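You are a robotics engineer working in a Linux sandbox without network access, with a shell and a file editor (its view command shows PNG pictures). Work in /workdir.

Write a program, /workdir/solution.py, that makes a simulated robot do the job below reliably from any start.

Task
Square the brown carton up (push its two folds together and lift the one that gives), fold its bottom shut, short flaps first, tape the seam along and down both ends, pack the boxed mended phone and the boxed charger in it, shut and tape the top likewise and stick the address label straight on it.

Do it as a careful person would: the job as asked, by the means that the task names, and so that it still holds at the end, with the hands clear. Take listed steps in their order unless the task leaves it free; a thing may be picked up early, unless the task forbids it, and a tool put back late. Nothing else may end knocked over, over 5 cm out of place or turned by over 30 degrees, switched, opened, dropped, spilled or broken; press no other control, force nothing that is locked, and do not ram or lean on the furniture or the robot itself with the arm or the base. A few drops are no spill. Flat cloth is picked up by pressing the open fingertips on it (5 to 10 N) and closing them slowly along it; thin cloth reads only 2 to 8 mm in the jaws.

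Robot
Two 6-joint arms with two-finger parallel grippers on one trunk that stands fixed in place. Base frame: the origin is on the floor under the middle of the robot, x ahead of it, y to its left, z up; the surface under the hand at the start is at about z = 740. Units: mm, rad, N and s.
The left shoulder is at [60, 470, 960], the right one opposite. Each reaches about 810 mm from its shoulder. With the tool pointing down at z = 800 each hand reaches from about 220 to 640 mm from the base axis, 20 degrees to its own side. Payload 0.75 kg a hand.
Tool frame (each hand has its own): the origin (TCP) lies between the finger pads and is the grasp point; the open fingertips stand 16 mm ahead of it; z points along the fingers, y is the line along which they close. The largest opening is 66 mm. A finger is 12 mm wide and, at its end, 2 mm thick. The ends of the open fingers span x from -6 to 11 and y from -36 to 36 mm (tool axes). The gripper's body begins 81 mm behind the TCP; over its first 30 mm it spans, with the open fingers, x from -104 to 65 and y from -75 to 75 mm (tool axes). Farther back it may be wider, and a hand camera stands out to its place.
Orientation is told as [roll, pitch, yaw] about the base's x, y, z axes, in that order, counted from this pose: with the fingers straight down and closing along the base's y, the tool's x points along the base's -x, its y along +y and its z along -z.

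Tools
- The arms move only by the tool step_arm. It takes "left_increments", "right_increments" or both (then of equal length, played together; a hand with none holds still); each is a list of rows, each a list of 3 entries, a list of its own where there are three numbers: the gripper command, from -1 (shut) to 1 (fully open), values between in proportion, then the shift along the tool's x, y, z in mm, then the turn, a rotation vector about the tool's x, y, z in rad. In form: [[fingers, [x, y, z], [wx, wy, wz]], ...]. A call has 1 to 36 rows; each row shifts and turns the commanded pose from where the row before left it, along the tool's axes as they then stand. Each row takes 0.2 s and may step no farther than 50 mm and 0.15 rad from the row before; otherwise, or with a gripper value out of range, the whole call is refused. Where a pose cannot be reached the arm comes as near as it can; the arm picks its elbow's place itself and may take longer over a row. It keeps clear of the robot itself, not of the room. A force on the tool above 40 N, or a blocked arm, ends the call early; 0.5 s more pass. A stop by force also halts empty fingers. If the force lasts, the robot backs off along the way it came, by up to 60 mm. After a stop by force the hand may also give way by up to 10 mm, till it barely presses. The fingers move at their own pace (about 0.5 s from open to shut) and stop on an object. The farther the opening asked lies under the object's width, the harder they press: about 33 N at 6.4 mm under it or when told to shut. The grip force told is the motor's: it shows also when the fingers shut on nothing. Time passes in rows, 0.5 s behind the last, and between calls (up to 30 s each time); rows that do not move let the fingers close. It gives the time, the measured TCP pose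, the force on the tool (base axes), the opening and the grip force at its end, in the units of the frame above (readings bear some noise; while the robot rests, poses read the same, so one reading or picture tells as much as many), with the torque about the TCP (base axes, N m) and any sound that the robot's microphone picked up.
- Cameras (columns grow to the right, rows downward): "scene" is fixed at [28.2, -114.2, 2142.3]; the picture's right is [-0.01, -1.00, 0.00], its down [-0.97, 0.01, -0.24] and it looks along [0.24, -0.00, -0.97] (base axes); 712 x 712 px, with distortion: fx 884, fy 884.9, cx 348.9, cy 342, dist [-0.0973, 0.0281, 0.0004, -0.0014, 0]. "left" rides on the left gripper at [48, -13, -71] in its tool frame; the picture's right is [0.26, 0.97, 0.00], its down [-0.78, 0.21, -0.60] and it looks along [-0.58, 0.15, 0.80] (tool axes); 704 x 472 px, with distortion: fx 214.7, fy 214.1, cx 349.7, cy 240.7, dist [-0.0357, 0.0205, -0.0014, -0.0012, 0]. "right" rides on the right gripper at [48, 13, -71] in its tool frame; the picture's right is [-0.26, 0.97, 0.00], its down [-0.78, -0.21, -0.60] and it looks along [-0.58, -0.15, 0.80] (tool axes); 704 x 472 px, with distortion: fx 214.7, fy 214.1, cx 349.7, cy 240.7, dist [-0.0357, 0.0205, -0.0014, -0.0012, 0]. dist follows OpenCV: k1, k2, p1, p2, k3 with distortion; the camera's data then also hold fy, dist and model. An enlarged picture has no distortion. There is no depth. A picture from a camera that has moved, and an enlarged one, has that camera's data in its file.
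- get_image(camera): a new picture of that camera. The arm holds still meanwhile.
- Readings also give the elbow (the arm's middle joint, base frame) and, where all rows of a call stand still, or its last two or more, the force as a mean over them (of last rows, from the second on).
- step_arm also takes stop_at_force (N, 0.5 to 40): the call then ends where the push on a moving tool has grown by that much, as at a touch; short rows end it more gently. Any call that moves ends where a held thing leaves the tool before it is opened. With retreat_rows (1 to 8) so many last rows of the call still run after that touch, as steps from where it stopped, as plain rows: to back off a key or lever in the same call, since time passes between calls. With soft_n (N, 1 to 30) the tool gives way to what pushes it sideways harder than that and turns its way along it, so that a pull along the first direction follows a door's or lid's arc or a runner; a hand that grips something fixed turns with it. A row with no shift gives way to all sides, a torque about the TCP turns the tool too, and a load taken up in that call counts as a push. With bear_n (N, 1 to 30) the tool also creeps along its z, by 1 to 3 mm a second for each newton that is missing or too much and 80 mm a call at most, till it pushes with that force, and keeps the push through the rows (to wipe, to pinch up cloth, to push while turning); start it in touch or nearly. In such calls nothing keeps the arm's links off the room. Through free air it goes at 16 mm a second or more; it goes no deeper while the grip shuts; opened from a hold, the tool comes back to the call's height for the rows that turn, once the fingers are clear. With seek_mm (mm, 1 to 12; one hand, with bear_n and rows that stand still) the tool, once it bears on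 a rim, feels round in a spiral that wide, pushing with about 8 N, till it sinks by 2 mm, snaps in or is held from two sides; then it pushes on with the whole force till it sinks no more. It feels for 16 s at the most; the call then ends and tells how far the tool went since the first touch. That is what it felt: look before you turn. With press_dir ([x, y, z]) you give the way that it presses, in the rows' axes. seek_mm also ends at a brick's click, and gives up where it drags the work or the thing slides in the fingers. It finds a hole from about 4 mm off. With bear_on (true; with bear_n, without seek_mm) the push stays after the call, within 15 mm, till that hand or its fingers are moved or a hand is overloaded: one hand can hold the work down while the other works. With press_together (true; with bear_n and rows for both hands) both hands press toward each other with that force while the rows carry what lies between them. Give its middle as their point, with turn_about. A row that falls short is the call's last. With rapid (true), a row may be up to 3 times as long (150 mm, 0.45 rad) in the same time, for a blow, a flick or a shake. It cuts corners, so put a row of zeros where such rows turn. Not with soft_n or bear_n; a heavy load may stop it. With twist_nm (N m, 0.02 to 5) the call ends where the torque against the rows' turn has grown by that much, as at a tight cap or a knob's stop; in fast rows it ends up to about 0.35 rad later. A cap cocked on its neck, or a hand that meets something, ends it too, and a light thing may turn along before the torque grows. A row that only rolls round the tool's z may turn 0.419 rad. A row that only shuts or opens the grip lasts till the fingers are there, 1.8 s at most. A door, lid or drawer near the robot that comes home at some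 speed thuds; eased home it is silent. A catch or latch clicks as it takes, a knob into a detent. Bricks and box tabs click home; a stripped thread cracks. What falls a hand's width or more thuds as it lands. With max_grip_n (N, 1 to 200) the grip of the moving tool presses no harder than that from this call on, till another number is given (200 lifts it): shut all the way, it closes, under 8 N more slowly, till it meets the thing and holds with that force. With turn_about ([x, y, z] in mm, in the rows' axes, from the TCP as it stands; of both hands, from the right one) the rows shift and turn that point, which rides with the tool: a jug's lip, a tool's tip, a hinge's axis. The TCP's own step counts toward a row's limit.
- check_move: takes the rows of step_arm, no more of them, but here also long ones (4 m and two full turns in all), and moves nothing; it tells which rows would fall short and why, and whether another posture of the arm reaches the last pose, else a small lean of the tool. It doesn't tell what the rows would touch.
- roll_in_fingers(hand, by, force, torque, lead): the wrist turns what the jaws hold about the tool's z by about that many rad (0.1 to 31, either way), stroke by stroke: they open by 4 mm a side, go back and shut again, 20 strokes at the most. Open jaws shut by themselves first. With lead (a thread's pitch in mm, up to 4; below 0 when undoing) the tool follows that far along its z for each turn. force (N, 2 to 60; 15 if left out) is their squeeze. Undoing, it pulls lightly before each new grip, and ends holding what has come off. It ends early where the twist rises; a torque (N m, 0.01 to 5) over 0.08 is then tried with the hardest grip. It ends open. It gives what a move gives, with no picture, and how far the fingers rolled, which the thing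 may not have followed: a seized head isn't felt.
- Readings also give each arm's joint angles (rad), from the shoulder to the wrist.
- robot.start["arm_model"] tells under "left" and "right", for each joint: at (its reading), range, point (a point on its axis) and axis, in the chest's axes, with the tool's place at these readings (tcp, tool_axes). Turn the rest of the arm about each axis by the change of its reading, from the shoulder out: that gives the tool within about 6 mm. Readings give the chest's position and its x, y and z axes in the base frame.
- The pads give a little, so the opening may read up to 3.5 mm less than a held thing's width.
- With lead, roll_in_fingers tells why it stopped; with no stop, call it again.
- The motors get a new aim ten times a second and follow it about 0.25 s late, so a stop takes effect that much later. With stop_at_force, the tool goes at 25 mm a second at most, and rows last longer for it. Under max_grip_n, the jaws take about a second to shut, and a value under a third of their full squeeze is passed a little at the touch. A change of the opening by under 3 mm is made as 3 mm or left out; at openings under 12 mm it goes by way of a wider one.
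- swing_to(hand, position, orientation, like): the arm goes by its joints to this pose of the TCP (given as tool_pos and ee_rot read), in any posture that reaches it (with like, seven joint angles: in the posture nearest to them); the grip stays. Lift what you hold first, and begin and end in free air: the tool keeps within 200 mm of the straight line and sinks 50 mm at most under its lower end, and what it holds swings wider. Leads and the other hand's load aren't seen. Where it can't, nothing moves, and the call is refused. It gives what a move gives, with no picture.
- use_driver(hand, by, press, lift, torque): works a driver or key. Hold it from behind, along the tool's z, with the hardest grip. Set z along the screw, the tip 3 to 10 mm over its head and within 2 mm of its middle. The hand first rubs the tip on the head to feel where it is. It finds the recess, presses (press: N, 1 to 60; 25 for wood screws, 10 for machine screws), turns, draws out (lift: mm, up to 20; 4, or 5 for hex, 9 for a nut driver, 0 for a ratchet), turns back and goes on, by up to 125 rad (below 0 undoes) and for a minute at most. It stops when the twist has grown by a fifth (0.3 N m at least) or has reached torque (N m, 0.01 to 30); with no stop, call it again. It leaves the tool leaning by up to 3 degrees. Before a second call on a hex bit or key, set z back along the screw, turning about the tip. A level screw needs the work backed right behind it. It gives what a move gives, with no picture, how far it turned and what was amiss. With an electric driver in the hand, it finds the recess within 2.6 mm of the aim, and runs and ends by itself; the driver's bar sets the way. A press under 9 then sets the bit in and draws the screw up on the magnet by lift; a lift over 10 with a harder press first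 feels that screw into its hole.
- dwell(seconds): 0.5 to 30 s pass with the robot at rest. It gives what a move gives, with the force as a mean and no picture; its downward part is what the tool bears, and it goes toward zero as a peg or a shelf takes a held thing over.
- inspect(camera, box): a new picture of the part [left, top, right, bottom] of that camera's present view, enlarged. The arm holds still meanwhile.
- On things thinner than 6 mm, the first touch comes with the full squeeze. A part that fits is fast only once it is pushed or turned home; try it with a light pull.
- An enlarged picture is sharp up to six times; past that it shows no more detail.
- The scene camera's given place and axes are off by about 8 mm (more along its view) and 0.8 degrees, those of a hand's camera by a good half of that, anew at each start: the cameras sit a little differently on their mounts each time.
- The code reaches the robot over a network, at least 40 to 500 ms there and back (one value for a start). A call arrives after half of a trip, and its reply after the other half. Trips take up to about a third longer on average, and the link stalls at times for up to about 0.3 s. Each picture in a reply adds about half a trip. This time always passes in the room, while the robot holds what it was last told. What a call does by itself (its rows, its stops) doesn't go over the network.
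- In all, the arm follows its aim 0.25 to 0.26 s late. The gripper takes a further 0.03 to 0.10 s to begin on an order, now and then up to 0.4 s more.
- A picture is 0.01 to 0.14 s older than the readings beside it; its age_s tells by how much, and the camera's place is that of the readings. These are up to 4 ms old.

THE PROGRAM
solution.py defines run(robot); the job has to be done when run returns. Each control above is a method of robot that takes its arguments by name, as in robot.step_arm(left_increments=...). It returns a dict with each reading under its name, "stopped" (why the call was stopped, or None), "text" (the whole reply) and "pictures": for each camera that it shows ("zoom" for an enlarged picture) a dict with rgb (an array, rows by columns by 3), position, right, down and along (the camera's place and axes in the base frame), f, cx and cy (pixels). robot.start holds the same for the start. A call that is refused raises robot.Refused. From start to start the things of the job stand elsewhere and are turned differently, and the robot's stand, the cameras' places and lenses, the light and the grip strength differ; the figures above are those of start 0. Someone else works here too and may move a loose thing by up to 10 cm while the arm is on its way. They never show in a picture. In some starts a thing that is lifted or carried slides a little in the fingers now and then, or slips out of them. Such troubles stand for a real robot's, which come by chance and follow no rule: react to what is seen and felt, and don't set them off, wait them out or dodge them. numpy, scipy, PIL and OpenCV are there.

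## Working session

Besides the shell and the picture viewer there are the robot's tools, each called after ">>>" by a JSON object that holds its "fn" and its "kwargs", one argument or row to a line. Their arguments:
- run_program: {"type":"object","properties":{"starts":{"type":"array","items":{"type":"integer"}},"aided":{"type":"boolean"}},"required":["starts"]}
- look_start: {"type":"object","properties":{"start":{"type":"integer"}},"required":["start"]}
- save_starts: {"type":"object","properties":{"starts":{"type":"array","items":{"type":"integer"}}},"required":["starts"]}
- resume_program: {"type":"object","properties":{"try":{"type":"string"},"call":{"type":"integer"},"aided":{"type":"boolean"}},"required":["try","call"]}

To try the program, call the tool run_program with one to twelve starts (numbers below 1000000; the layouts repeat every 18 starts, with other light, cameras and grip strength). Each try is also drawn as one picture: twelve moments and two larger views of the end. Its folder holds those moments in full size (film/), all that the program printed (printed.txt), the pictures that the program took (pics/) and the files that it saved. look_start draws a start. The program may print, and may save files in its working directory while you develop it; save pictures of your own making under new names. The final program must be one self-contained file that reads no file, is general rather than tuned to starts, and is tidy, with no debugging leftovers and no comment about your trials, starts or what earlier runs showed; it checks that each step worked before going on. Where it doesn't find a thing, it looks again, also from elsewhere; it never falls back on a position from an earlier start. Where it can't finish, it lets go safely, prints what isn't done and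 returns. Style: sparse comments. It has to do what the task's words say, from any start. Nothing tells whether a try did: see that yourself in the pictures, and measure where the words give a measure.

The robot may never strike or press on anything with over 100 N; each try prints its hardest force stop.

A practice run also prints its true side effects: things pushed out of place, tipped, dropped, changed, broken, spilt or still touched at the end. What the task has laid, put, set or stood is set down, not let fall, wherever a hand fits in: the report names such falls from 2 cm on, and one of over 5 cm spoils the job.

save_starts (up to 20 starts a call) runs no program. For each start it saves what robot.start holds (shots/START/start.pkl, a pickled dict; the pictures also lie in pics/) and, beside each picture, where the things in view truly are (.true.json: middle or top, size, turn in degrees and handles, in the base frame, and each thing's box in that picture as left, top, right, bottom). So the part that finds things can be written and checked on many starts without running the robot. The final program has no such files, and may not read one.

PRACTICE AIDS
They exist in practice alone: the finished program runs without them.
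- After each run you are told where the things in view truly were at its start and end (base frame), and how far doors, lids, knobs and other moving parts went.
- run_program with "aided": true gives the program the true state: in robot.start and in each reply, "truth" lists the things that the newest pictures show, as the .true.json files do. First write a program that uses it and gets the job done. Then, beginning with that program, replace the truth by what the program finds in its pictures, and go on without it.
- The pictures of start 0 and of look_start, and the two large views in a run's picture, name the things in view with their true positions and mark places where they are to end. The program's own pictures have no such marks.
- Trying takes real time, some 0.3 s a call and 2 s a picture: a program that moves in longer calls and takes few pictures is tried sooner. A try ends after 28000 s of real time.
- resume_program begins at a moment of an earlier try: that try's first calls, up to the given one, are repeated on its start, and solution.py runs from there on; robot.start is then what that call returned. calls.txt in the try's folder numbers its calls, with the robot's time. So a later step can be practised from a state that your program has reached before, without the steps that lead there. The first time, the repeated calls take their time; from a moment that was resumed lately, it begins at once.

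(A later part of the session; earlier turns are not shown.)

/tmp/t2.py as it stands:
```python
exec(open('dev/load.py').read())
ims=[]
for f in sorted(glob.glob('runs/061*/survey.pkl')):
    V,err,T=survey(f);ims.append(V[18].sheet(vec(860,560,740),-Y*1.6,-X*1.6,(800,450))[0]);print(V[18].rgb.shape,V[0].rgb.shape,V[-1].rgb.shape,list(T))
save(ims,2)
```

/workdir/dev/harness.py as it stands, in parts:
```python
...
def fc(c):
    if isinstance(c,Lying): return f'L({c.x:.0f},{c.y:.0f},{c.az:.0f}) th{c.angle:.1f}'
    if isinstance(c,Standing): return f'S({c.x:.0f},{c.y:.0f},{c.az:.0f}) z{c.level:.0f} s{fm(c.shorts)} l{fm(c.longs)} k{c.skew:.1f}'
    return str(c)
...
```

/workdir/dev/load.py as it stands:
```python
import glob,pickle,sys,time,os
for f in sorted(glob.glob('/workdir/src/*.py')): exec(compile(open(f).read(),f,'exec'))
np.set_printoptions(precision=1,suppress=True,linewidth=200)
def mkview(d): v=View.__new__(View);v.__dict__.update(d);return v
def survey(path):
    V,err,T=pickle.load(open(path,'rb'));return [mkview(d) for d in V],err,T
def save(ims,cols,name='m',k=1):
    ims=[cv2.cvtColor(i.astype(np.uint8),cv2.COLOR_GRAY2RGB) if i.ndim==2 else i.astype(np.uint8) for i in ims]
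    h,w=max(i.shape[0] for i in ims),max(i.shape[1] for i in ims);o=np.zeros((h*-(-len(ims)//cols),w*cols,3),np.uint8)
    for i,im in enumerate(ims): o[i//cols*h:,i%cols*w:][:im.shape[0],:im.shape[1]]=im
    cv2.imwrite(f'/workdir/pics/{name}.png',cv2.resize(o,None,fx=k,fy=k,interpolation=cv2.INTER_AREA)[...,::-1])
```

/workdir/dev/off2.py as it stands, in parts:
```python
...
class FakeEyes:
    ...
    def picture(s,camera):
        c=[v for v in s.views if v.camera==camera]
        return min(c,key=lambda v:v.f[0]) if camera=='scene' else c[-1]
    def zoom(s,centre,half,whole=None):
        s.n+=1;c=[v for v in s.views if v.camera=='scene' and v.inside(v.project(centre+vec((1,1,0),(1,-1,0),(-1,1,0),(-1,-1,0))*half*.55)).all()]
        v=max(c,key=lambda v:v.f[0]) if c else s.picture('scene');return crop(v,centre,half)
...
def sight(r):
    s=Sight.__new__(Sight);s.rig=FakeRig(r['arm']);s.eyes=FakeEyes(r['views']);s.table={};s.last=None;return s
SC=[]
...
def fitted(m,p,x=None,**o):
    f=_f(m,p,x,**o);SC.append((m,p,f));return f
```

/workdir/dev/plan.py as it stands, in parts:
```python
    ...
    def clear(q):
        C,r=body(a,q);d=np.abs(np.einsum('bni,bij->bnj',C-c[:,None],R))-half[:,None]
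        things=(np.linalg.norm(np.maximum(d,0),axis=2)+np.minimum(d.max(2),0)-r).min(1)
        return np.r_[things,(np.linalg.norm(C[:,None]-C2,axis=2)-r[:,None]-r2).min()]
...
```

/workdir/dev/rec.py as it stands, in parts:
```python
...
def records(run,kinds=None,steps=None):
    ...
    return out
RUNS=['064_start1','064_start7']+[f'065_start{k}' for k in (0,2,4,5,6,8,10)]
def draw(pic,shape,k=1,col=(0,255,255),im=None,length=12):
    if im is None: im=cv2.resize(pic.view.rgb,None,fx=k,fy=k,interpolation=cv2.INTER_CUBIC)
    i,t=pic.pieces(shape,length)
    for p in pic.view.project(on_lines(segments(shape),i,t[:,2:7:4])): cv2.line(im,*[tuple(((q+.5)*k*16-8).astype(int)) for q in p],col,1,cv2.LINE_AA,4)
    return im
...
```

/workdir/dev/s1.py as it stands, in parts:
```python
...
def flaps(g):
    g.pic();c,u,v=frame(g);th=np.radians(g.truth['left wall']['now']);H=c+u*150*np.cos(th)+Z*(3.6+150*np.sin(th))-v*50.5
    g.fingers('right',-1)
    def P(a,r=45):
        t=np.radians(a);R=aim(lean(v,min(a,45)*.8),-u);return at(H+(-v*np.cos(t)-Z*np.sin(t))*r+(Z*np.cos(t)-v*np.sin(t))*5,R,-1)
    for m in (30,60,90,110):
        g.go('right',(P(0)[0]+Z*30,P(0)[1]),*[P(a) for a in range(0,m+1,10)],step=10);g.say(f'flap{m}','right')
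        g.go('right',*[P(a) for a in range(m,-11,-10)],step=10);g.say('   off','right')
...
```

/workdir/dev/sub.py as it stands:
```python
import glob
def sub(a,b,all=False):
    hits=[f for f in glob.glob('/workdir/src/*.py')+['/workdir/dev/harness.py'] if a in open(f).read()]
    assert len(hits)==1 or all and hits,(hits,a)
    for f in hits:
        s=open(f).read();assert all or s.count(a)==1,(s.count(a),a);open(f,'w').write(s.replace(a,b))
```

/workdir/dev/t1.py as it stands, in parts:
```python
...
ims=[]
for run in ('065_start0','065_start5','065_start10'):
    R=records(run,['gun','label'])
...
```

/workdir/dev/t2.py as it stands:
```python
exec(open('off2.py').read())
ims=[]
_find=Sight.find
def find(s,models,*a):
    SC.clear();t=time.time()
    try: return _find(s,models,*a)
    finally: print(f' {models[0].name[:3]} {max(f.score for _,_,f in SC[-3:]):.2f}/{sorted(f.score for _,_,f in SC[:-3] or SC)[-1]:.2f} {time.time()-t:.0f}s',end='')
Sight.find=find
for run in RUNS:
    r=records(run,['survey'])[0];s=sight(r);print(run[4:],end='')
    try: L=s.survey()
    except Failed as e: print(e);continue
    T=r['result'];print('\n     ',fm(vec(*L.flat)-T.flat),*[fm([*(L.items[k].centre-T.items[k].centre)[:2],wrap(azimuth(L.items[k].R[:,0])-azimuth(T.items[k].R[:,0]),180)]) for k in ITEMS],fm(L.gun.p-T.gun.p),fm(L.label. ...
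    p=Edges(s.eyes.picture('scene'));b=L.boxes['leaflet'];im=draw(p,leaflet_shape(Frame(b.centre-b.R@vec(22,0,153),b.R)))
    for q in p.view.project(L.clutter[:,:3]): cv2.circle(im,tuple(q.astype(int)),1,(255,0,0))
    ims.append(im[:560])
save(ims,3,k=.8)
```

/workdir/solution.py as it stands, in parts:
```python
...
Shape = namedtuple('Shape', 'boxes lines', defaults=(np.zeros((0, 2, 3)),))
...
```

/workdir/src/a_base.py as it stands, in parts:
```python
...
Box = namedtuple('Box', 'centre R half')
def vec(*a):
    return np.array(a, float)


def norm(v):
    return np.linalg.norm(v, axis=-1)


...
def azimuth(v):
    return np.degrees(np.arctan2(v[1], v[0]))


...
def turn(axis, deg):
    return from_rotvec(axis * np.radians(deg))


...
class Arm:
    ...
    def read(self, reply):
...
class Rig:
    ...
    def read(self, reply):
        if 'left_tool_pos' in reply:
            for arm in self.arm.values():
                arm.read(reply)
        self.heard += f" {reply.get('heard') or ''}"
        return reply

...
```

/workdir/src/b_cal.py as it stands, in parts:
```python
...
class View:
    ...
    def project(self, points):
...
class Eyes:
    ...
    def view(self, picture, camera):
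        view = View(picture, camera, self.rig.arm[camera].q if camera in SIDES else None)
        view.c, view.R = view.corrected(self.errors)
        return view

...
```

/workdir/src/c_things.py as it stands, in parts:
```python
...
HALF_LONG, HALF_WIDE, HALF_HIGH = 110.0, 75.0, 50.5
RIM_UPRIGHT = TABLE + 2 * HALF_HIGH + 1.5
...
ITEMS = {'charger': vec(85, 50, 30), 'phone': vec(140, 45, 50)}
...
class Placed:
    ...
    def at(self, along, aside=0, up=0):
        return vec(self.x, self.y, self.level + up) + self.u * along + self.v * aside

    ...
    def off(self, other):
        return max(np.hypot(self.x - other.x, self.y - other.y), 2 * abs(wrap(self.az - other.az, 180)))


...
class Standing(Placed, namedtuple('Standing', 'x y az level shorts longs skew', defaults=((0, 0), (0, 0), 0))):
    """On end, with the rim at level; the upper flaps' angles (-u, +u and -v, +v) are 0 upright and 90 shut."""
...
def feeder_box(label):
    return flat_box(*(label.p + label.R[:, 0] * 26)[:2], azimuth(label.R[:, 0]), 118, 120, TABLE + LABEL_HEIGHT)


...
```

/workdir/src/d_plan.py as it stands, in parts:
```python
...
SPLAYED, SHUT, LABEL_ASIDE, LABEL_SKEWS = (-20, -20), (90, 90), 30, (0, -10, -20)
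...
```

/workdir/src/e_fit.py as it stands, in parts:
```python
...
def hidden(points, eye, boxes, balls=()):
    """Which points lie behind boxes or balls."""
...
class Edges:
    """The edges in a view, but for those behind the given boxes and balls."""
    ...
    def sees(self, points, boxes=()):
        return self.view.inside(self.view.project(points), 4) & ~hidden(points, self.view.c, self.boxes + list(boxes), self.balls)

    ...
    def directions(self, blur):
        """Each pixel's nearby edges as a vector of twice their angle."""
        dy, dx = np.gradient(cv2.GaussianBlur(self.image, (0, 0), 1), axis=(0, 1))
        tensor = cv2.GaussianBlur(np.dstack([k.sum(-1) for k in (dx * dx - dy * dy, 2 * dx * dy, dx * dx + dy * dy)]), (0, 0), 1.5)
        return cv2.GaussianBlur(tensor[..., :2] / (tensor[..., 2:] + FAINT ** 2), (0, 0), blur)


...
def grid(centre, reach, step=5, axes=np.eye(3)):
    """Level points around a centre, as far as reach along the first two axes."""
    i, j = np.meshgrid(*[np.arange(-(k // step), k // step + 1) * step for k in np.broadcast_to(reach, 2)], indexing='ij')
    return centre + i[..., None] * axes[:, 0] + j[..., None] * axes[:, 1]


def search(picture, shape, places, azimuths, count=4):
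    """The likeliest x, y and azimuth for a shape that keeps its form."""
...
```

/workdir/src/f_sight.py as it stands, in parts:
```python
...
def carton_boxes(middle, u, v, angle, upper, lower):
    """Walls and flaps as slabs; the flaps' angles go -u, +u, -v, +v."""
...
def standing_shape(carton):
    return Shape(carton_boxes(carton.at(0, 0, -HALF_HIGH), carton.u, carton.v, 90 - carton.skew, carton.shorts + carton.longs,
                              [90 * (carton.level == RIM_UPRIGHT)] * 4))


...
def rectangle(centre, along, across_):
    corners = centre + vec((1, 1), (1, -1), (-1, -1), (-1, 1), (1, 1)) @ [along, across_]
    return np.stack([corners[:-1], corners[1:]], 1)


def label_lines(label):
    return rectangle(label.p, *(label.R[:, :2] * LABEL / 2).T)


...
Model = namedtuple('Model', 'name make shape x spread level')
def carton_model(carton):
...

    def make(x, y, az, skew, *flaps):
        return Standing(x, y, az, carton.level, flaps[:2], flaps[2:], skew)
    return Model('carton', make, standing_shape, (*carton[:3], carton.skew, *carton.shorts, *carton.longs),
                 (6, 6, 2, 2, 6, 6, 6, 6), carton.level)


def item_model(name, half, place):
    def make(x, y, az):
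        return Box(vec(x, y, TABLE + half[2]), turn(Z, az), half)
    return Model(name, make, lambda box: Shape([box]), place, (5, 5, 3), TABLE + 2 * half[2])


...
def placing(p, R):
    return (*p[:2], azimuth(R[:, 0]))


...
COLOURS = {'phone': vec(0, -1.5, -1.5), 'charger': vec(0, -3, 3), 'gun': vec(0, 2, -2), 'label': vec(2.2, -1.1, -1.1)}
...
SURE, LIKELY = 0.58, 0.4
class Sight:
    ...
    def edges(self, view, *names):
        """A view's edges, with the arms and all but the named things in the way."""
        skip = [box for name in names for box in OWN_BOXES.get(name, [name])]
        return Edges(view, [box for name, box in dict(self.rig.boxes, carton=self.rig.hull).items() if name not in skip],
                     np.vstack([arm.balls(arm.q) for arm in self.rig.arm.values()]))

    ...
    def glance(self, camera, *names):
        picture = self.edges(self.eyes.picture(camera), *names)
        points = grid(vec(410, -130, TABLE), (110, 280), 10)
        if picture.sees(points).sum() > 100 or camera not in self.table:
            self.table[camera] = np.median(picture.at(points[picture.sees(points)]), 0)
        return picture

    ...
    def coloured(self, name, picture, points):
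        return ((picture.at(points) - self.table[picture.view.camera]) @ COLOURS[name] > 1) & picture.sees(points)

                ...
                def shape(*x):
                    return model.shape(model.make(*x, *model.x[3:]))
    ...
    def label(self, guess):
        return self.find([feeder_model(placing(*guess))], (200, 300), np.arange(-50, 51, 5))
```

View /workdir/pics/m.png

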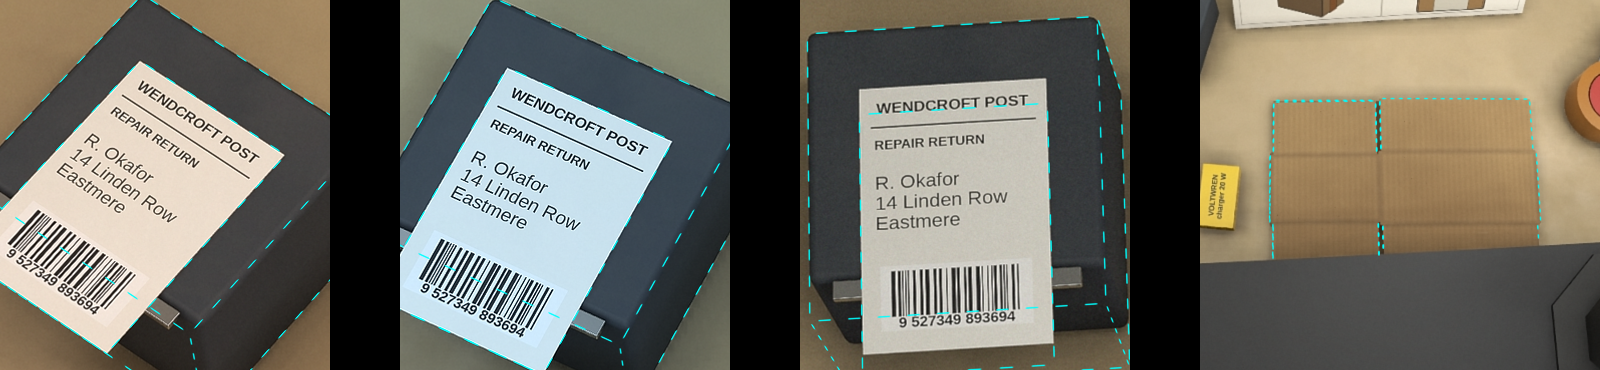

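```bash
cd /workdir && python3 - <<'E'
import sys;sys.path.insert(0,'dev')
from sub import sub
sub("vec(114, 76), 75.0","vec(115, 76.5), 75.0")
sub("lambda label: Shape([feeder_box(label)], label_lines(label)))","feeder_shape)")
sub('''def leaflet_shape''','''def feeder_shape(label):
    return Shape([], np.vstack([label_lines(label), rectangle(label.p + label.R @ vec(30, 0, -2), *(label.R[:, :2] * (54.5, 59.3)).T)[[0, 1, 3]]]))


def leaflet_shape''')
sub('''        tensor = cv2.GaussianBlur(np.dstack([k.sum(-1) for k in (dx * dx - dy * dy, 2 * dx * dy, dx * dx + dy * dy)]), (0, 0), 1.5)
        return cv2.GaussianBlur(tensor[..., :2] / (tensor[..., 2:] + FAINT ** 2), (0, 0), blur)
''','''        energy = cv2.GaussianBlur((dx * dx + dy * dy).sum(-1), (0, 0), 3) + (FAINT / 2) ** 2
        return cv2.GaussianBlur(np.dstack([(dx * dx - dy * dy).sum(-1) / energy, (2 * dx * dy).sum(-1) / energy]), (0, 0), blur)
''')
sub("(1, 1, 1.5)) > 12","(1, 1, 1.5)) > 18")
E
cd dev; sed -i 's/^    p=Edges(s.eyes.pic/    continue\n&/; /^save/d' t2.py; python3 t2.py
```

```text
start1 lea 0.80/0.92 1s lab 0.80/0.83 1s cha 0.61/0.57 1s pho 0.57/0.67 3s gun 0.70/0.69 2s car 0.76/0.86 3s
      [0 0 -0 1] [1 0 0] [-285 -49 -15] [-0 0 0] [2 0 0] [-15 0 2] -4.0
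start7 lea 0.87/0.93 1s lab 0.85/0.85 1s cha 0.63/0.72 1s pho 0.70/0.80 2s gun 0.65/0.73 2s car 0.83/0.87 3s
      [1 2 0 1] [-0 4 0] [0 3 0] [5 3 0] [0 5 0] [-14 5 2] -4.0
start0 lea 0.65/0.88 1s lab 0.70/0.76 1s cha 0.63/0.61 0s pho 0.45/0.61 1s gun 0.71/0.68 2s car 0.78/0.82 2s
      [8 -0 -0 2] [8 1 1] [7 0 0] [9 0 0] [9 2 0] [-6 -1 2] 6.0
start2 lea 0.69/0.91 1s lab 0.58/0.82 1s cha 0.43/0.61 1s pho 0.59/0.58 2s gun 0.63/0.65 2s car 0.71/0.83 2s
      [-2 2 -0 1] [-1 2 -0] [-2 2 -0] [-1 3 0] [-1 3 0] [-17 2 2] -4.0
start4 lea 0.77/0.90 1s lab 0.79/0.80 1s cha 0.70/0.71 0s pho 0.61/0.73 1s gun 0.54/0.63 1s car 0.75/0.77 2s
      [3 3 0 -1] [3 3 0] [2 3 0] [4 4 0] [2 3 0] [-14 3 2] 1.0
start5 lea 0.87/0.90 1s lab 0.74/0.82 1s cha 0.54/0.71 0s pho 0.63/0.70 2s gun 0.67/0.63 2s car 0.61/0.84 2s
      [3 -1 -0 0] [4 -1 -0] [5 -1 -0] [0 1 0] [5 -2 0] [-13 -4 2] 1.0
start6 lea 0.78/0.92 1s lab 0.82/0.84 1s cha 0.76/0.76 1s pho 0.71/0.81 2s gun 0.52/0.63 2s car 0.74/0.79 3s
      [-3 -0 0 0] [-1 -1 -1] [-2 -1 -0] [-6 2 0] [-1 -2 0] [-21 -4 2] -4.0
start8 lea 0.82/0.55 1s lab 0.72/0.78 1s cha 0.52/0.55 0s pho 0.50/0.52 1s gun 0.49/0.63 1s car 0.70/0.78 3s
      [-5 -0 0 -2] [-4 -2 -1] [-4 -2 1] [-6 3 0] [-7 -1 0] [-15 0 2] -9.0
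start10 lea 0.71/0.86 1s lab 0.74/0.81 1s cha 0.56/0.64 0s pho 0.66/0.70 1s gun 0.57/0.67 1s car 0.51/0.46 2s
      [39 263 3 -4] [5 -1 -0] [6 -0 -0] [3 -5 0] [7 -1 0] [-13 -4 2] 36.0
```

```bash
cd /workdir/dev; cat > t3.py <<'E'
exec(open('off2.py').read())
r=records('065_start10',['survey'])[0];s=sight(r);p=s.edges(s.eyes.picture('scene'));m=carton_model(r['result'].flat)
F=p.directions(2.5*p.view.f[0]/1000);print(p.view.f,p.view.c)
sh=lambda *x:m.shape(m.make(*x,2))
print(np.array(search(p,sh,grid(vec(400,-100,745),(190,220)).reshape(-1,3),-90+np.arange(-39,40,3),8)))
ims=[np.clip(np.dstack([F[...,0]*200+128,F[...,1]*200+128,norm(F)*255]),0,255)[:480]]
r=records('064_start1',['survey'])[0];s=sight(r);p=s.edges(s.eyes.picture('scene'));m=item_model('phone',ITEMS['phone']/2,(149,150,-15))
s.glance('scene');i=r['result'].items['phone'];m2=item_model('phone',ITEMS['phone']/2,placing(*i[:2]));f=fitted(m2,[p]);print(f)
im=draw(p,m2.shape(m2.make(*f.x)));c=(p.image-s.table['scene'])@COLOURS['phone'];im[c>1,1]=255
ims.append(im[:480]);save(ims,2)
E
python3 t3.py
```

```text
[707.  707.7] [ 104.1  -58.8 1705.2]
[[ 315. -140.  -90.]
 [ 315.   10.  -90.]
 [ 315.   80.  -90.]
 [ 315.  120.  -90.]
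 [ 315.   40.  -90.]
 [ 315.  100.  -90.]
 [ 535. -165.  -93.]
 [ 315.   60.  -90.]]
Fit(x=array([498.1, 192.5, -75.8]), score=np.float64(0.6014761341517791), count=48)
```

View /workdir/pics/m.png

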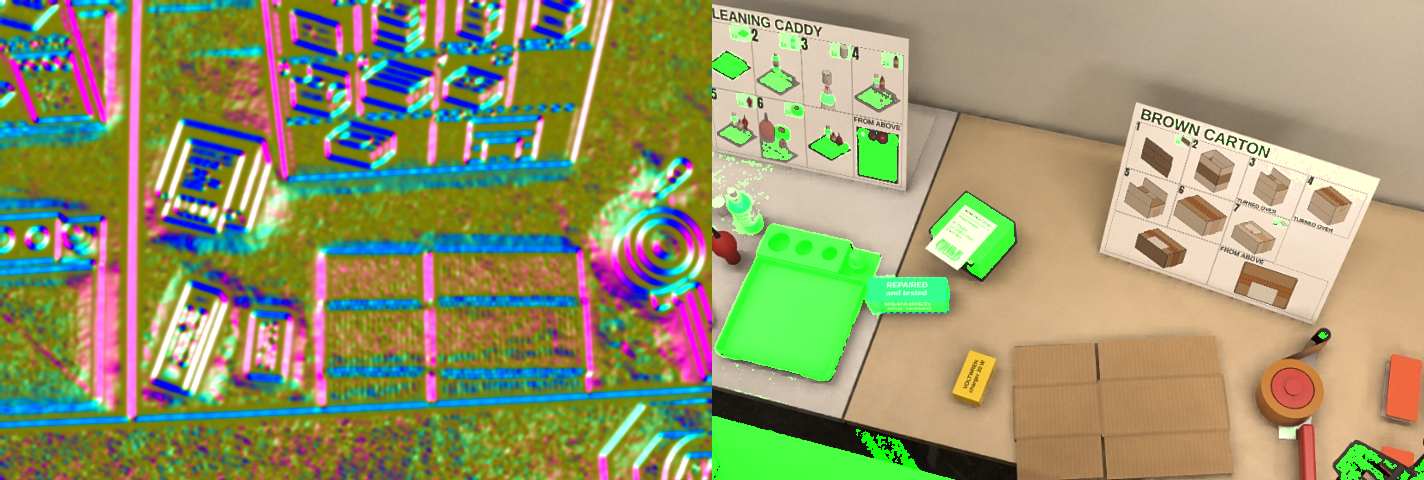

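```bash
cd /workdir && python3 - <<'E'
import sys;sys.path.insert(0,'dev')
from sub import sub
sub('''    def directions(self, blur):
        """Each pixel's nearby edges as a vector of twice their angle."""
''','''    def directions(self, centre):
        """Each pixel's nearby edges as a vector of twice their angle; none where a level is hidden."""
        scale, level = self.view.f[0] / norm(self.view.c - centre), grid(centre, 450, 6)
''')
sub('''        return cv2.GaussianBlur(np.dstack([(dx * dx - dy * dy).sum(-1) / energy, (2 * dx * dy).sum(-1) / energy]), (0, 0), blur)
''','''        for pixel in self.view.project(level[hidden(level, self.view.c, self.boxes, self.balls)]).astype(int):
            cv2.circle(energy, pixel.tolist(), int(9 * scale + 1), 1e9, -1)
        return cv2.GaussianBlur(np.dstack([(dx * dx - dy * dy).sum(-1), 2 * (dx * dy).sum(-1)]) / energy[..., None], (0, 0), 2.5 * scale)
''')
sub("picture.directions(2.5 * view.f[0] / norm(view.c - centre))","picture.directions(centre)")
sub(", 'label': vec(2.2, -1.1, -1.1)}","}")
sub('''    def coloured(self, name, picture, points):
        return ((picture.at(points) - self.table[picture.view.camera]) @ COLOURS[name] > 1) & picture.sees(points)
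''','''    def colour(self, name, picture, points):
        """How strongly the thing's colour shows around each point of a grid."""
        return cv2.blur((picture.at(points) - self.table[picture.view.camera]) @ COLOURS[name] * picture.sees(points), (5, 5))
''')
sub('''        share = cv2.blur(self.coloured(model.name, picture, points).astype(float), (5, 5))
        _, labels, stats, _ = cv2.connectedComponentsWithStats((share > 0.5).astype(np.uint8))
        return [points[labels == k] for k in 1 + np.argsort(-stats[1:, 4])[:6] if stats[k, 4] > 12]
''','''        colour = self.colour(model.name, picture, points)
        mask = cv2.dilate((colour > max(1, 0.65 * colour.max())).astype(np.uint8), np.ones((7, 7)))
        _, labels, stats, _ = cv2.connectedComponentsWithStats(mask)
        return [points[labels == k] for k in 1 + np.argsort(-stats[1:, 4])[:6]]
''')
sub("SURE, LIKELY = 0.58, 0.4","SURE, LIKELY = 0.55, 0.36")
sub('''    def item(self, name, guess):''','''    def carton(self, guess):
        """The carton, which is near the guess unless a step has left it as it was before."""
        models = [carton_model(carton) for carton in {guess: 0, self.last: 0}]
        carton = self.find(models, 130, np.arange(-48, 49, 4))
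        if isinstance(carton, Standing):
            model = carton_model(carton)
            pictures = [self.near]
            best = fitted(model, pictures)
            for k, angle in product(range(4, 8), (-20, 0, 25, 53, 90)):
                if abs(best.x[k] - angle) > 15:
                    other = fitted(model, pictures, np.r_[best.x[:k], angle, best.x[k + 1:]], rounds=((8, 1.5), (5, 0.9)))
                    best = other if other.score > best.score + 0.03 else best
            carton = model.make(*best.x)
        self.last = carton
        return carton

    def item(self, name, guess):''')
sub('''        return self.edges(self.eyes.zoom((points.min(0) + points.max(0)) / 2, 250, whole), model.name)
''','''        self.near = self.edges(self.eyes.zoom((points.min(0) + points.max(0)) / 2, 250, whole), model.name)
        return self.near
''')
E
cd dev;  python3 t2.py | cut -c1-150; cat > t4.py <<'E'
exec(open('off2.py').read())
def leaflet(r):
    b=r['result'].boxes['leaflet'];p=b.centre-b.R@vec(20,0,164);R=turn(Z,azimuth(b.R[:,0]))@turn(Y,29);return dict(leaflet=Box(p+R@vec(22,0,153),R,vec(24,212,154)),feeder=r['result'].boxes['feeder'])
def state(c): return (c.angle,) if isinstance(c,Lying) else (c.skew,*c.shorts,*c.longs)
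for run in RUNS[int(sys.argv[1])::2]:
    R=records(run,['survey','carton']);s0=sight(R[0]);s0.glance('scene');last=R[0]['result'].flat;B=leaflet(R[0]);seen=set();print(run)
    for r in R[1:]:
        g,t=r['args'][0],r['result']
        if (r['step'],state(g)) in seen or t is None: last=t or last;continue
        seen.add((r['step'],state(g)))
        s=sight(r);s.table=s0.table;s.last=last;s.rig.boxes.update(B);SC.clear();t0=time.time();last=t
        try: c=s.carton(g)
        except Failed as e: print(r['step'],e);continue
        f=fitted(carton_model(c),[s.near]) ;d=vec(*state(c))-state(t)
        if abs(d).max()>9 or f.score<.5 or c.off(t)>11: print('  ',r['step'],fc(t),'->',fc(c),f'{f.score:.2f} {SC[0][2].score:.2f} {time.time()-t0:.0f}s')
E
(python3 t4.py 0 > /tmp/a & python3 t4.py 1 > /tmp/b; wait; cat /tmp/a /tmp/b)
```

```text
start1 lea 0.80/0.92 1s lab 0.80/0.83 1s cha 0.61/0.57 1s pho 0.52/0.60 1s gun 0.70/0.69 2s car 0.76/0.86 2s
      [0 0 -0 1] [1 0 0] [1 0 -2] [-0 0 0] [2 0 0] [-15 0 2] -4.0
start7 lea 0.87/0.93 1s lab 0.85/0.85 1s cha 0.63/0.72 1s pho 0.70/0.81 1s gun 0.65/0.73 2s car 0.83/0.87 3s
      [1 2 0 1] [-0 4 0] [0 3 0] [5 3 0] [0 5 0] [-14 5 2] -4.0
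start0 lea 0.65/0.88 1s lab 0.70/0.76 1s cha 0.63/0.61 1s pho 0.45/0.61 1s gun 0.71/0.68 3s car 0.78/0.82 2s
      [8 -0 -0 2] [8 1 1] [7 0 0] [9 0 0] [9 2 0] [-6 -1 2] 6.0
start2 lea 0.69/0.91 1s lab 0.58/0.82 1s cha 0.43/0.61 1s pho 0.59/0.58 1s gun 0.63/0.65 3s car 0.71/0.83 2s
      [-2 2 -0 1] [-1 2 -0] [-2 2 -0] [-1 3 0] [-1 3 0] [-17 2 2] -4.0
start4 lea 0.77/0.90 1s lab 0.79/0.80 1s cha 0.70/0.71 1s pho 0.61/0.73 1s gun 0.54/0.63 1s car 0.76/0.77 2s
      [3 3 0 -0] [3 3 0] [2 3 0] [4 4 0] [2 3 0] [-14 3 2] 1.0
start5 lea 0.87/0.90 1s lab 0.74/0.82 1s cha 0.54/0.71 1s pho 0.63/0.70 1s gun 0.67/0.63 1s car 0.61/0.83 2s
      [3 -1 -0 1] [4 -1 -0] [5 -1 -0] [0 1 0] [5 -2 0] [-13 -4 2] 1.0
start6 lea 0.78/0.92 1s lab 0.82/0.84 1s cha 0.76/0.76 1s pho 0.71/0.81 1s gun 0.52/0.63 2s car 0.74/0.79 2s
      [-3 -0 0 0] [-1 -1 -1] [-2 -1 -0] [-6 2 0] [-1 -2 0] [-21 -4 2] -4.0
start8 lea 0.82/0.55 1s lab 0.72/0.78 1s cha 0.52/0.55 1s pho 0.50/0.52 1s gun 0.49/0.63 1s car 0.70/0.78 2s
      [-5 -0 0 -2] [-4 -2 -1] [-4 -2 1] [-6 3 0] [-7 -1 0] [-15 0 2] -9.0
start10 lea 0.71/0.86 1s lab 0.74/0.81 1s cha 0.56/0.64 1s pho 0.66/0.70 1s gun 0.57/0.67 1s car 0.51/0.46 2s
      [39 263 3 -4] [5 -1 -0] [6 -0 -0] [3 -5 0] [7 -1 0] [-13 -4 2] 36.0
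064_start1
   7 S(374,-150,0) z916 s[93 93] l[90 90] k2.3 -> S(374,-150,-0) z916 s[97 92] l[39 51] k2.6 0.56 0.55 9s
   8 S(374,-150,0) z916 s[93 93] l[90 90] k2.3 -> S(374,-150,-0) z916 s[100 82] l[86 93] k2.5 0.51 0.56 3s
   16 S(394,-152,-2) z842 s[93 93] l[90 90] k-2.3 -> S(392,-152,-2) z842 s[83 88] l[39 51] k-2.0 0.46 0.46 9s
   17 S(394,-152,-2) z842 s[93 93] l[90 90] k-2.3 -> S(394,-152,-2) z842 s[92 73] l[84 94] k-2.3 0.46 0.49 5s
065_start0
   4 S(375,-110,-89) z916 s[93 93] l[0 0] k2.6 -> S(384,-110,-89) z916 s[95 102] l[-2 2] k2.7 0.68 0.67 2s
   5 S(375,-110,-89) z916 s[93 93] l[0 0] k2.6 -> S(384,-110,-89) z916 s[95 102] l[-2 1] k2.7 0.68 0.67 1s
   7 S(379,-138,1) z916 s[93 93] l[90 90] k2.6 -> S(387,-138,1) z916 s[96 90] l[48 64] k2.3 0.50 0.41 5s
   8 S(379,-138,1) z916 s[93 93] l[90 90] k2.6 -> S(387,-139,1) z916 s[98 21] l[48 91] k2.7 0.50 0.41 5s
   8 S(378,-109,-1) z916 s[90 90] l[90 90] k2.6 -> S(384,-134,-0) z916 s[102 21] l[96 89] k2.9 0.46 0.43 6s
   16 S(397,-156,-1) z842 s[93 93] l[90 90] k-2.6 -> S(406,-156,-1) z842 s[95 21] l[90 90] k-2.5 0.49 0.46 7s
   17 S(397,-156,-1) z842 s[93 93] l[90 90] k-2.6 -> S(406,-156,-1) z842 s[94 21] l[91 90] k-2.5 0.50 0.48 5s
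065_start4
   7 S(381,-143,1) z916 s[93 93] l[90 90] k2.6 -> S(384,-141,1) z916 s[107 91] l[54 60] k2.5 0.47 0.40 9s
   8 S(381,-143,1) z916 s[93 93] l[90 90] k2.6 -> S(384,-141,1) z916 s[108 70] l[51 81] k2.7 0.46 0.43 5s
   15 S(407,-160,-1) z842 s[93 93] l[-20 -20] k-2.5 -> S(410,-158,-0) z842 s[83 95] l[-19 -16] k-2.5 0.65 0.66 2s
   16 S(406,-161,-1) z842 s[93 93] l[53 53] k-2.3 -> S(410,-159,-1) z842 s[82 96] l[53 53] k-2.2 0.71 0.71 4s
   16 S(407,-159,-1) z842 s[93 93] l[90 90] k-2.3 -> S(409,-157,-0) z842 s[81 93] l[54 59] k-2.2 0.50 0.40 8s
   17 S(407,-159,-1) z842 s[93 93] l[90 90] k-2.3 -> S(409,-157,-0) z842 s[79 72] l[51 66] k-2.0 0.46 0.40 8s
065_start6
   7 S(390,-144,3) z916 s[93 93] l[90 90] k2.3 -> S(389,-146,2) z916 s[90 93] l[99 29] k1.9 0.49 0.45 9s
   8 S(390,-144,3) z916 s[93 93] l[90 90] k2.3 -> S(389,-146,2) z916 s[92 96] l[95 29] k1.9 0.49 0.43 6s
   16 S(398,-152,0) z842 s[93 93] l[90 90] k-2.3 -> S(396,-153,-1) z842 s[96 96] l[56 58] k-3.6 0.48 0.46 8s
   17 S(398,-152,0) z842 s[93 93] l[90 90] k-2.3 -> S(396,-153,-1) z842 s[107 76] l[91 88] k-2.7 0.43 0.46 7s
065_start10
   7 S(383,-140,2) z916 s[93 93] l[90 90] k2.6 -> S(390,-142,1) z916 s[93 87] l[50 37] k4.7 0.52 0.39 4s
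   8 S(383,-140,2) z916 s[93 93] l[90 90] k2.6 -> S(387,-142,2) z916 s[100 79] l[50 88] k1.7 0.43 0.39 3s
   16 S(360,-164,3) z842 s[93 93] l[90 90] k-2.6 -> S(361,-165,3) z842 s[102 90] l[51 60] k-3.1 0.47 0.40 4s
   17 S(360,-164,3) z842 s[93 93] l[90 90] k-2.6 -> S(364,-165,3) z842 s[97 69] l[54 90] k-2.9 0.44 0.41 3s
064_start7
   4 S(382,-116,-91) z916 s[93 93] l[0 0] k2.6 -> S(384,-112,-90) z916 s[102 103] l[-1 1] k2.7 0.68 0.69 1s
   5 S(382,-116,-91) z916 s[93 93] l[0 0] k2.6 -> S(384,-112,-90) z916 s[103 102] l[-1 1] k2.8 0.70 0.70 1s
   7 S(381,-139,6) z916 s[93 93] l[90 90] k2.2 -> S(383,-136,7) z916 s[89 106] l[42 48] k-2.5 0.49 0.19 10s
   7 S(382,-137,6) z916 s[93 93] l[90 90] k2.2 -> S(382,-134,7) z916 s[96 22] l[91 94] k2.1 0.51 0.49 8s
   8 S(382,-137,6) z916 s[93 93] l[90 90] k2.2 -> S(382,-134,7) z916 s[93 77] l[82 94] k2.4 0.47 0.52 6s
   16 S(409,-159,-3) z842 s[93 93] l[90 90] k-2.1 -> S(408,-156,-2) z842 s[83 93] l[41 52] k-2.2 0.52 0.50 8s
   17 S(409,-159,-3) z842 s[93 93] l[90 90] k-2.1 -> S(410,-156,-2) z842 s[96 76] l[84 96] k-1.9 0.48 0.50 5s
065_start2
   7 S(376,-133,2) z916 s[93 93] l[90 90] k2.6 -> S(375,-133,2) z916 s[100 75] l[90 21] k2.5 0.53 0.54 8s
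   8 S(376,-133,2) z916 s[93 93] l[90 90] k2.6 -> S(375,-133,3) z916 s[94 78] l[90 90] k2.6 0.50 0.53 6s
   8 S(372,-82,0) z916 s[90 90] l[90 90] k2.6 -> S(373,-82,-0) z916 s[97 77] l[90 90] k2.5 0.49 0.28 9s
   16 S(400,-158,-1) z842 s[93 93] l[90 90] k-2.3 -> S(400,-157,-0) z842 s[83 97] l[61 22] k-2.8 0.52 0.50 8s
   17 S(400,-158,-1) z842 s[93 93] l[90 90] k-2.3 -> S(399,-157,-0) z842 s[92 23] l[91 83] k-2.6 0.50 0.50 5s
065_start5
   7 S(383,-133,2) z916 s[93 93] l[90 90] k2.6 -> S(388,-135,1) z916 s[94 86] l[55 37] k1.7 0.50 0.45 10s
   8 S(383,-133,2) z916 s[93 93] l[90 90] k2.6 -> S(387,-135,1) z916 s[104 89] l[83 92] k1.5 0.45 0.47 6s
   16 S(404,-153,0) z842 s[93 93] l[90 90] k-2.5 -> S(408,-155,-1) z842 s[101 97] l[54 35] k-3.1 0.55 0.48 9s
   17 S(404,-153,0) z842 s[93 93] l[90 90] k-2.5 -> S(408,-155,-1) z842 s[101 78] l[54 89] k-3.1 0.50 0.49 7s
065_start8
   7 S(388,-141,3) z916 s[93 93] l[90 90] k2.1 -> S(384,-142,3) z916 s[70 91] l[48 92] k2.0 0.45 0.40 7s
   8 S(388,-141,3) z916 s[93 93] l[90 90] k2.1 -> S(384,-120,2) z916 s[-17 97] l[102 90] k1.9 0.47 0.41 5s
   16 S(406,-152,0) z842 s[93 93] l[90 90] k-2.1 -> S(402,-154,-0) z842 s[88 89] l[48 46] k-5.8 0.45 0.41 5s
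   17 S(406,-152,0) z842 s[93 93] l[90 90] k-2.1 -> S(402,-153,-0) z842 s[90 88] l[48 80] k-2.2 0.43 0.38 3s
```

```bash
cd /workdir/dev; cat > t3.py <<'E'
exec(open('off2.py').read())
ims=[]
for run,k in (('065_start0',-1),('065_start8',0),('065_start4',-1),('064_start7',0)):
    r=records(run,['taped'])[k];c=r['args'][0]._replace(longs=(90,90),shorts=(93,93));p=Edges(r['views'][0]);m=carton_model(c)._replace(spread=(6,6,2,2,.1,.1,.1,.1));f=fitted(m,[p])
    ims.append(draw(p,m.shape(m.make(*f.x)))[40:680,120:600])
save(ims,4)
r=records('065_start10',['survey'])[0];s=sight(r);p=s.edges(s.eyes.picture('scene'));m=carton_model(r['result'].flat)
sh=lambda *x:m.shape(m.make(*x,2))
print(np.array(search(p,sh,grid(vec(400,-100,745),(190,220)).reshape(-1,3),-90+np.arange(-39,40,3),4)))
print(np.array(search(p,sh,grid(vec(282,-138,745),(10,10)).reshape(-1,3),-90+np.arange(-3,4,3),1)))
E
python3 t3.py
```

```text
[[ 535. -165.  -93.]
 [ 315. -140.  -90.]
 [ 315.   80.  -90.]
 [ 315.  120.  -90.]]
[[ 282. -138.  -93.]]
```

View /workdir/pics/m.png

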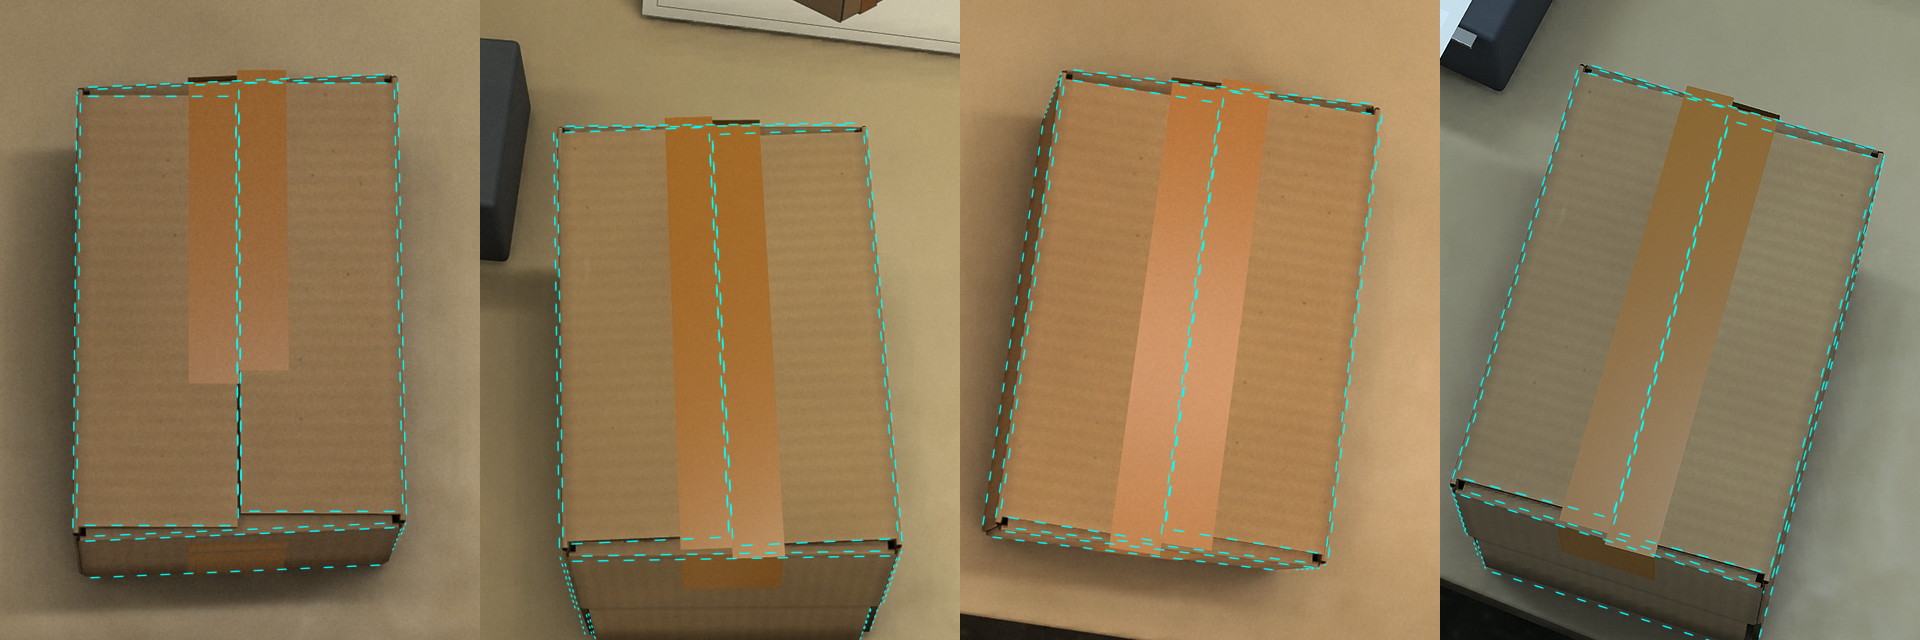

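```bash
cd /workdir && python3 - <<'E'
import sys;sys.path.insert(0,'dev')
from sub import sub
sub("int(9 * scale + 1)","int(16 * scale + 1)")
sub('''    return Shape(carton_boxes(carton.at(0, 0, -HALF_HIGH), carton.u, carton.v, 90 - carton.skew, carton.shorts + carton.longs,
                              [90 * (carton.level == RIM_UPRIGHT)] * 4))
''','''    tape = [Box(carton.at(0, 0, 3.2), turn(Z, carton.az), vec(HALF_LONG, 24, 0.6))] * (carton.longs == SHUT)
    return Shape(tape + carton_boxes(carton.at(0, 0, -HALF_HIGH), carton.u, carton.v, 90 - carton.skew,
                                     carton.shorts + carton.longs, [90 * (carton.level == RIM_UPRIGHT)] * 4))
''')
sub('''    def make(x, y, az, skew, *flaps):
        return Standing(x, y, az, carton.level, flaps[:2], flaps[2:], skew)
    return Model('carton', make, standing_shape, (*carton[:3], carton.skew, *carton.shorts, *carton.longs),
                 (6, 6, 2, 2, 6, 6, 6, 6), carton.level)
''','''    def make(x, y, az, skew, *flaps):
        return Standing(x, y, az, carton.level, flaps[:2] or SHUT, flaps[2:] or SHUT, skew)
    loose = (carton.shorts + carton.longs) * (carton.longs != SHUT)
    return Model('carton', make, standing_shape, (*carton[:3], carton.skew, *loose), [6, 6, 2, 2] + [6] * len(loose), carton.level)
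''')
sub('''        if isinstance(carton, Standing):
            model = carton_model(carton)
            pictures = [self.near]
            best = fitted(model, pictures)
            for k, angle in product(range(4, 8), (-20, 0, 25, 53, 90)):
                if abs(best.x[k] - angle) > 15:
                    other = fitted(model, pictures, np.r_[best.x[:k], angle, best.x[k + 1:]], rounds=((8, 1.5), (5, 0.9)))
                    best = other if other.score > best.score + 0.03 else best
            carton = model.make(*best.x)
        self.last = carton
        return carton
''','''        model = carton_model(carton)
        best = fitted(model, [self.near])
        for k, angles in zip(range(4, len(best.x)), [(0, 45, 93)] * 2 + [(-20, 0, 25, 53)] * 2):
            for angle in angles:
                if abs(best.x[k] - angle) > 15:
                    other = fitted(model, [self.near], np.r_[best.x[:k], angle, best.x[k + 1:]], rounds=((8, 1.5), (5, 0.9)))
                    best = other if other.score > best.score + 0.03 else best
        self.last = model.make(*best.x)
        return self.last
''')
E
cd dev;  python3 t2.py | tail -1; sed -i 's/abs(d).max()>9 or f.score<.5 or c.off(t)>11/abs(d).max()>14 or f.score<.56 or c.off(t)>11/' t4.py
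(python3 t4.py 0 > /tmp/a & python3 t4.py 1 > /tmp/b; wait; cat /tmp/a /tmp/b | sed 's/s\[9. 9.\] l\[90 90\]//g')
```

```text
      [5 -1 0 0] [5 -1 -0] [6 -0 -0] [3 -5 0] [7 -1 0] [-13 -4 2] 36.0
064_start1
065_start0
   16 S(397,-156,-1) z842  k-2.6 -> S(406,-156,-1) z842  k-2.6 0.51 0.51 5s
   17 S(397,-156,-1) z842  k-2.6 -> S(406,-156,-1) z842  k-2.5 0.50 0.50 3s
065_start4
   7 S(381,-143,1) z916  k2.6 -> S(384,-141,1) z916  k2.5 0.55 0.54 5s
   8 S(381,-143,1) z916  k2.6 -> S(384,-141,1) z916  k2.6 0.54 0.54 3s
065_start6
   7 S(390,-144,3) z916  k2.3 -> S(388,-145,2) z916  k1.9 0.53 0.53 4s
   8 S(390,-144,3) z916  k2.3 -> S(388,-145,2) z916  k1.8 0.53 0.53 2s
065_start10
064_start7
065_start2
   7 S(376,-133,2) z916  k2.6 -> S(375,-132,2) z916  k2.3 0.53 0.53 5s
   8 S(376,-133,2) z916  k2.6 -> S(375,-132,2) z916  k2.3 0.53 0.53 2s
   8 S(372,-82,0) z916  k2.6 -> S(373,-81,-0) z916  k2.3 0.55 0.33 5s
065_start5
   7 S(383,-133,2) z916  k2.6 -> S(388,-135,1) z916  k2.9 0.53 0.53 6s
   8 S(383,-133,2) z916  k2.6 -> S(387,-135,1) z916  k2.2 0.52 0.52 2s
065_start8
```

```bash
cd /workdir/dev; cat > t3.py <<'E'
exec(open('off2.py').read())
ims=[]
for run in ('065_start5','065_start8'):
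    R=records(run,['held_item'],[11,12])
    for r in (R[1],R[-1]):
        n,h,half=r['args'];a=r['arm']['left'];p=Edges(r['views'][0]);ims.append(draw(p,Shape([Box(a.p+a.R@h.p,a.R@h.R,half)])))
    r=records(run,['held_label'])[0];ims+=[r['views'][1].rgb,r['views'][0].rgb[120:592]]
save(ims,4,k=.68)
E
python3 t3.py
```

```text
(no output)
```

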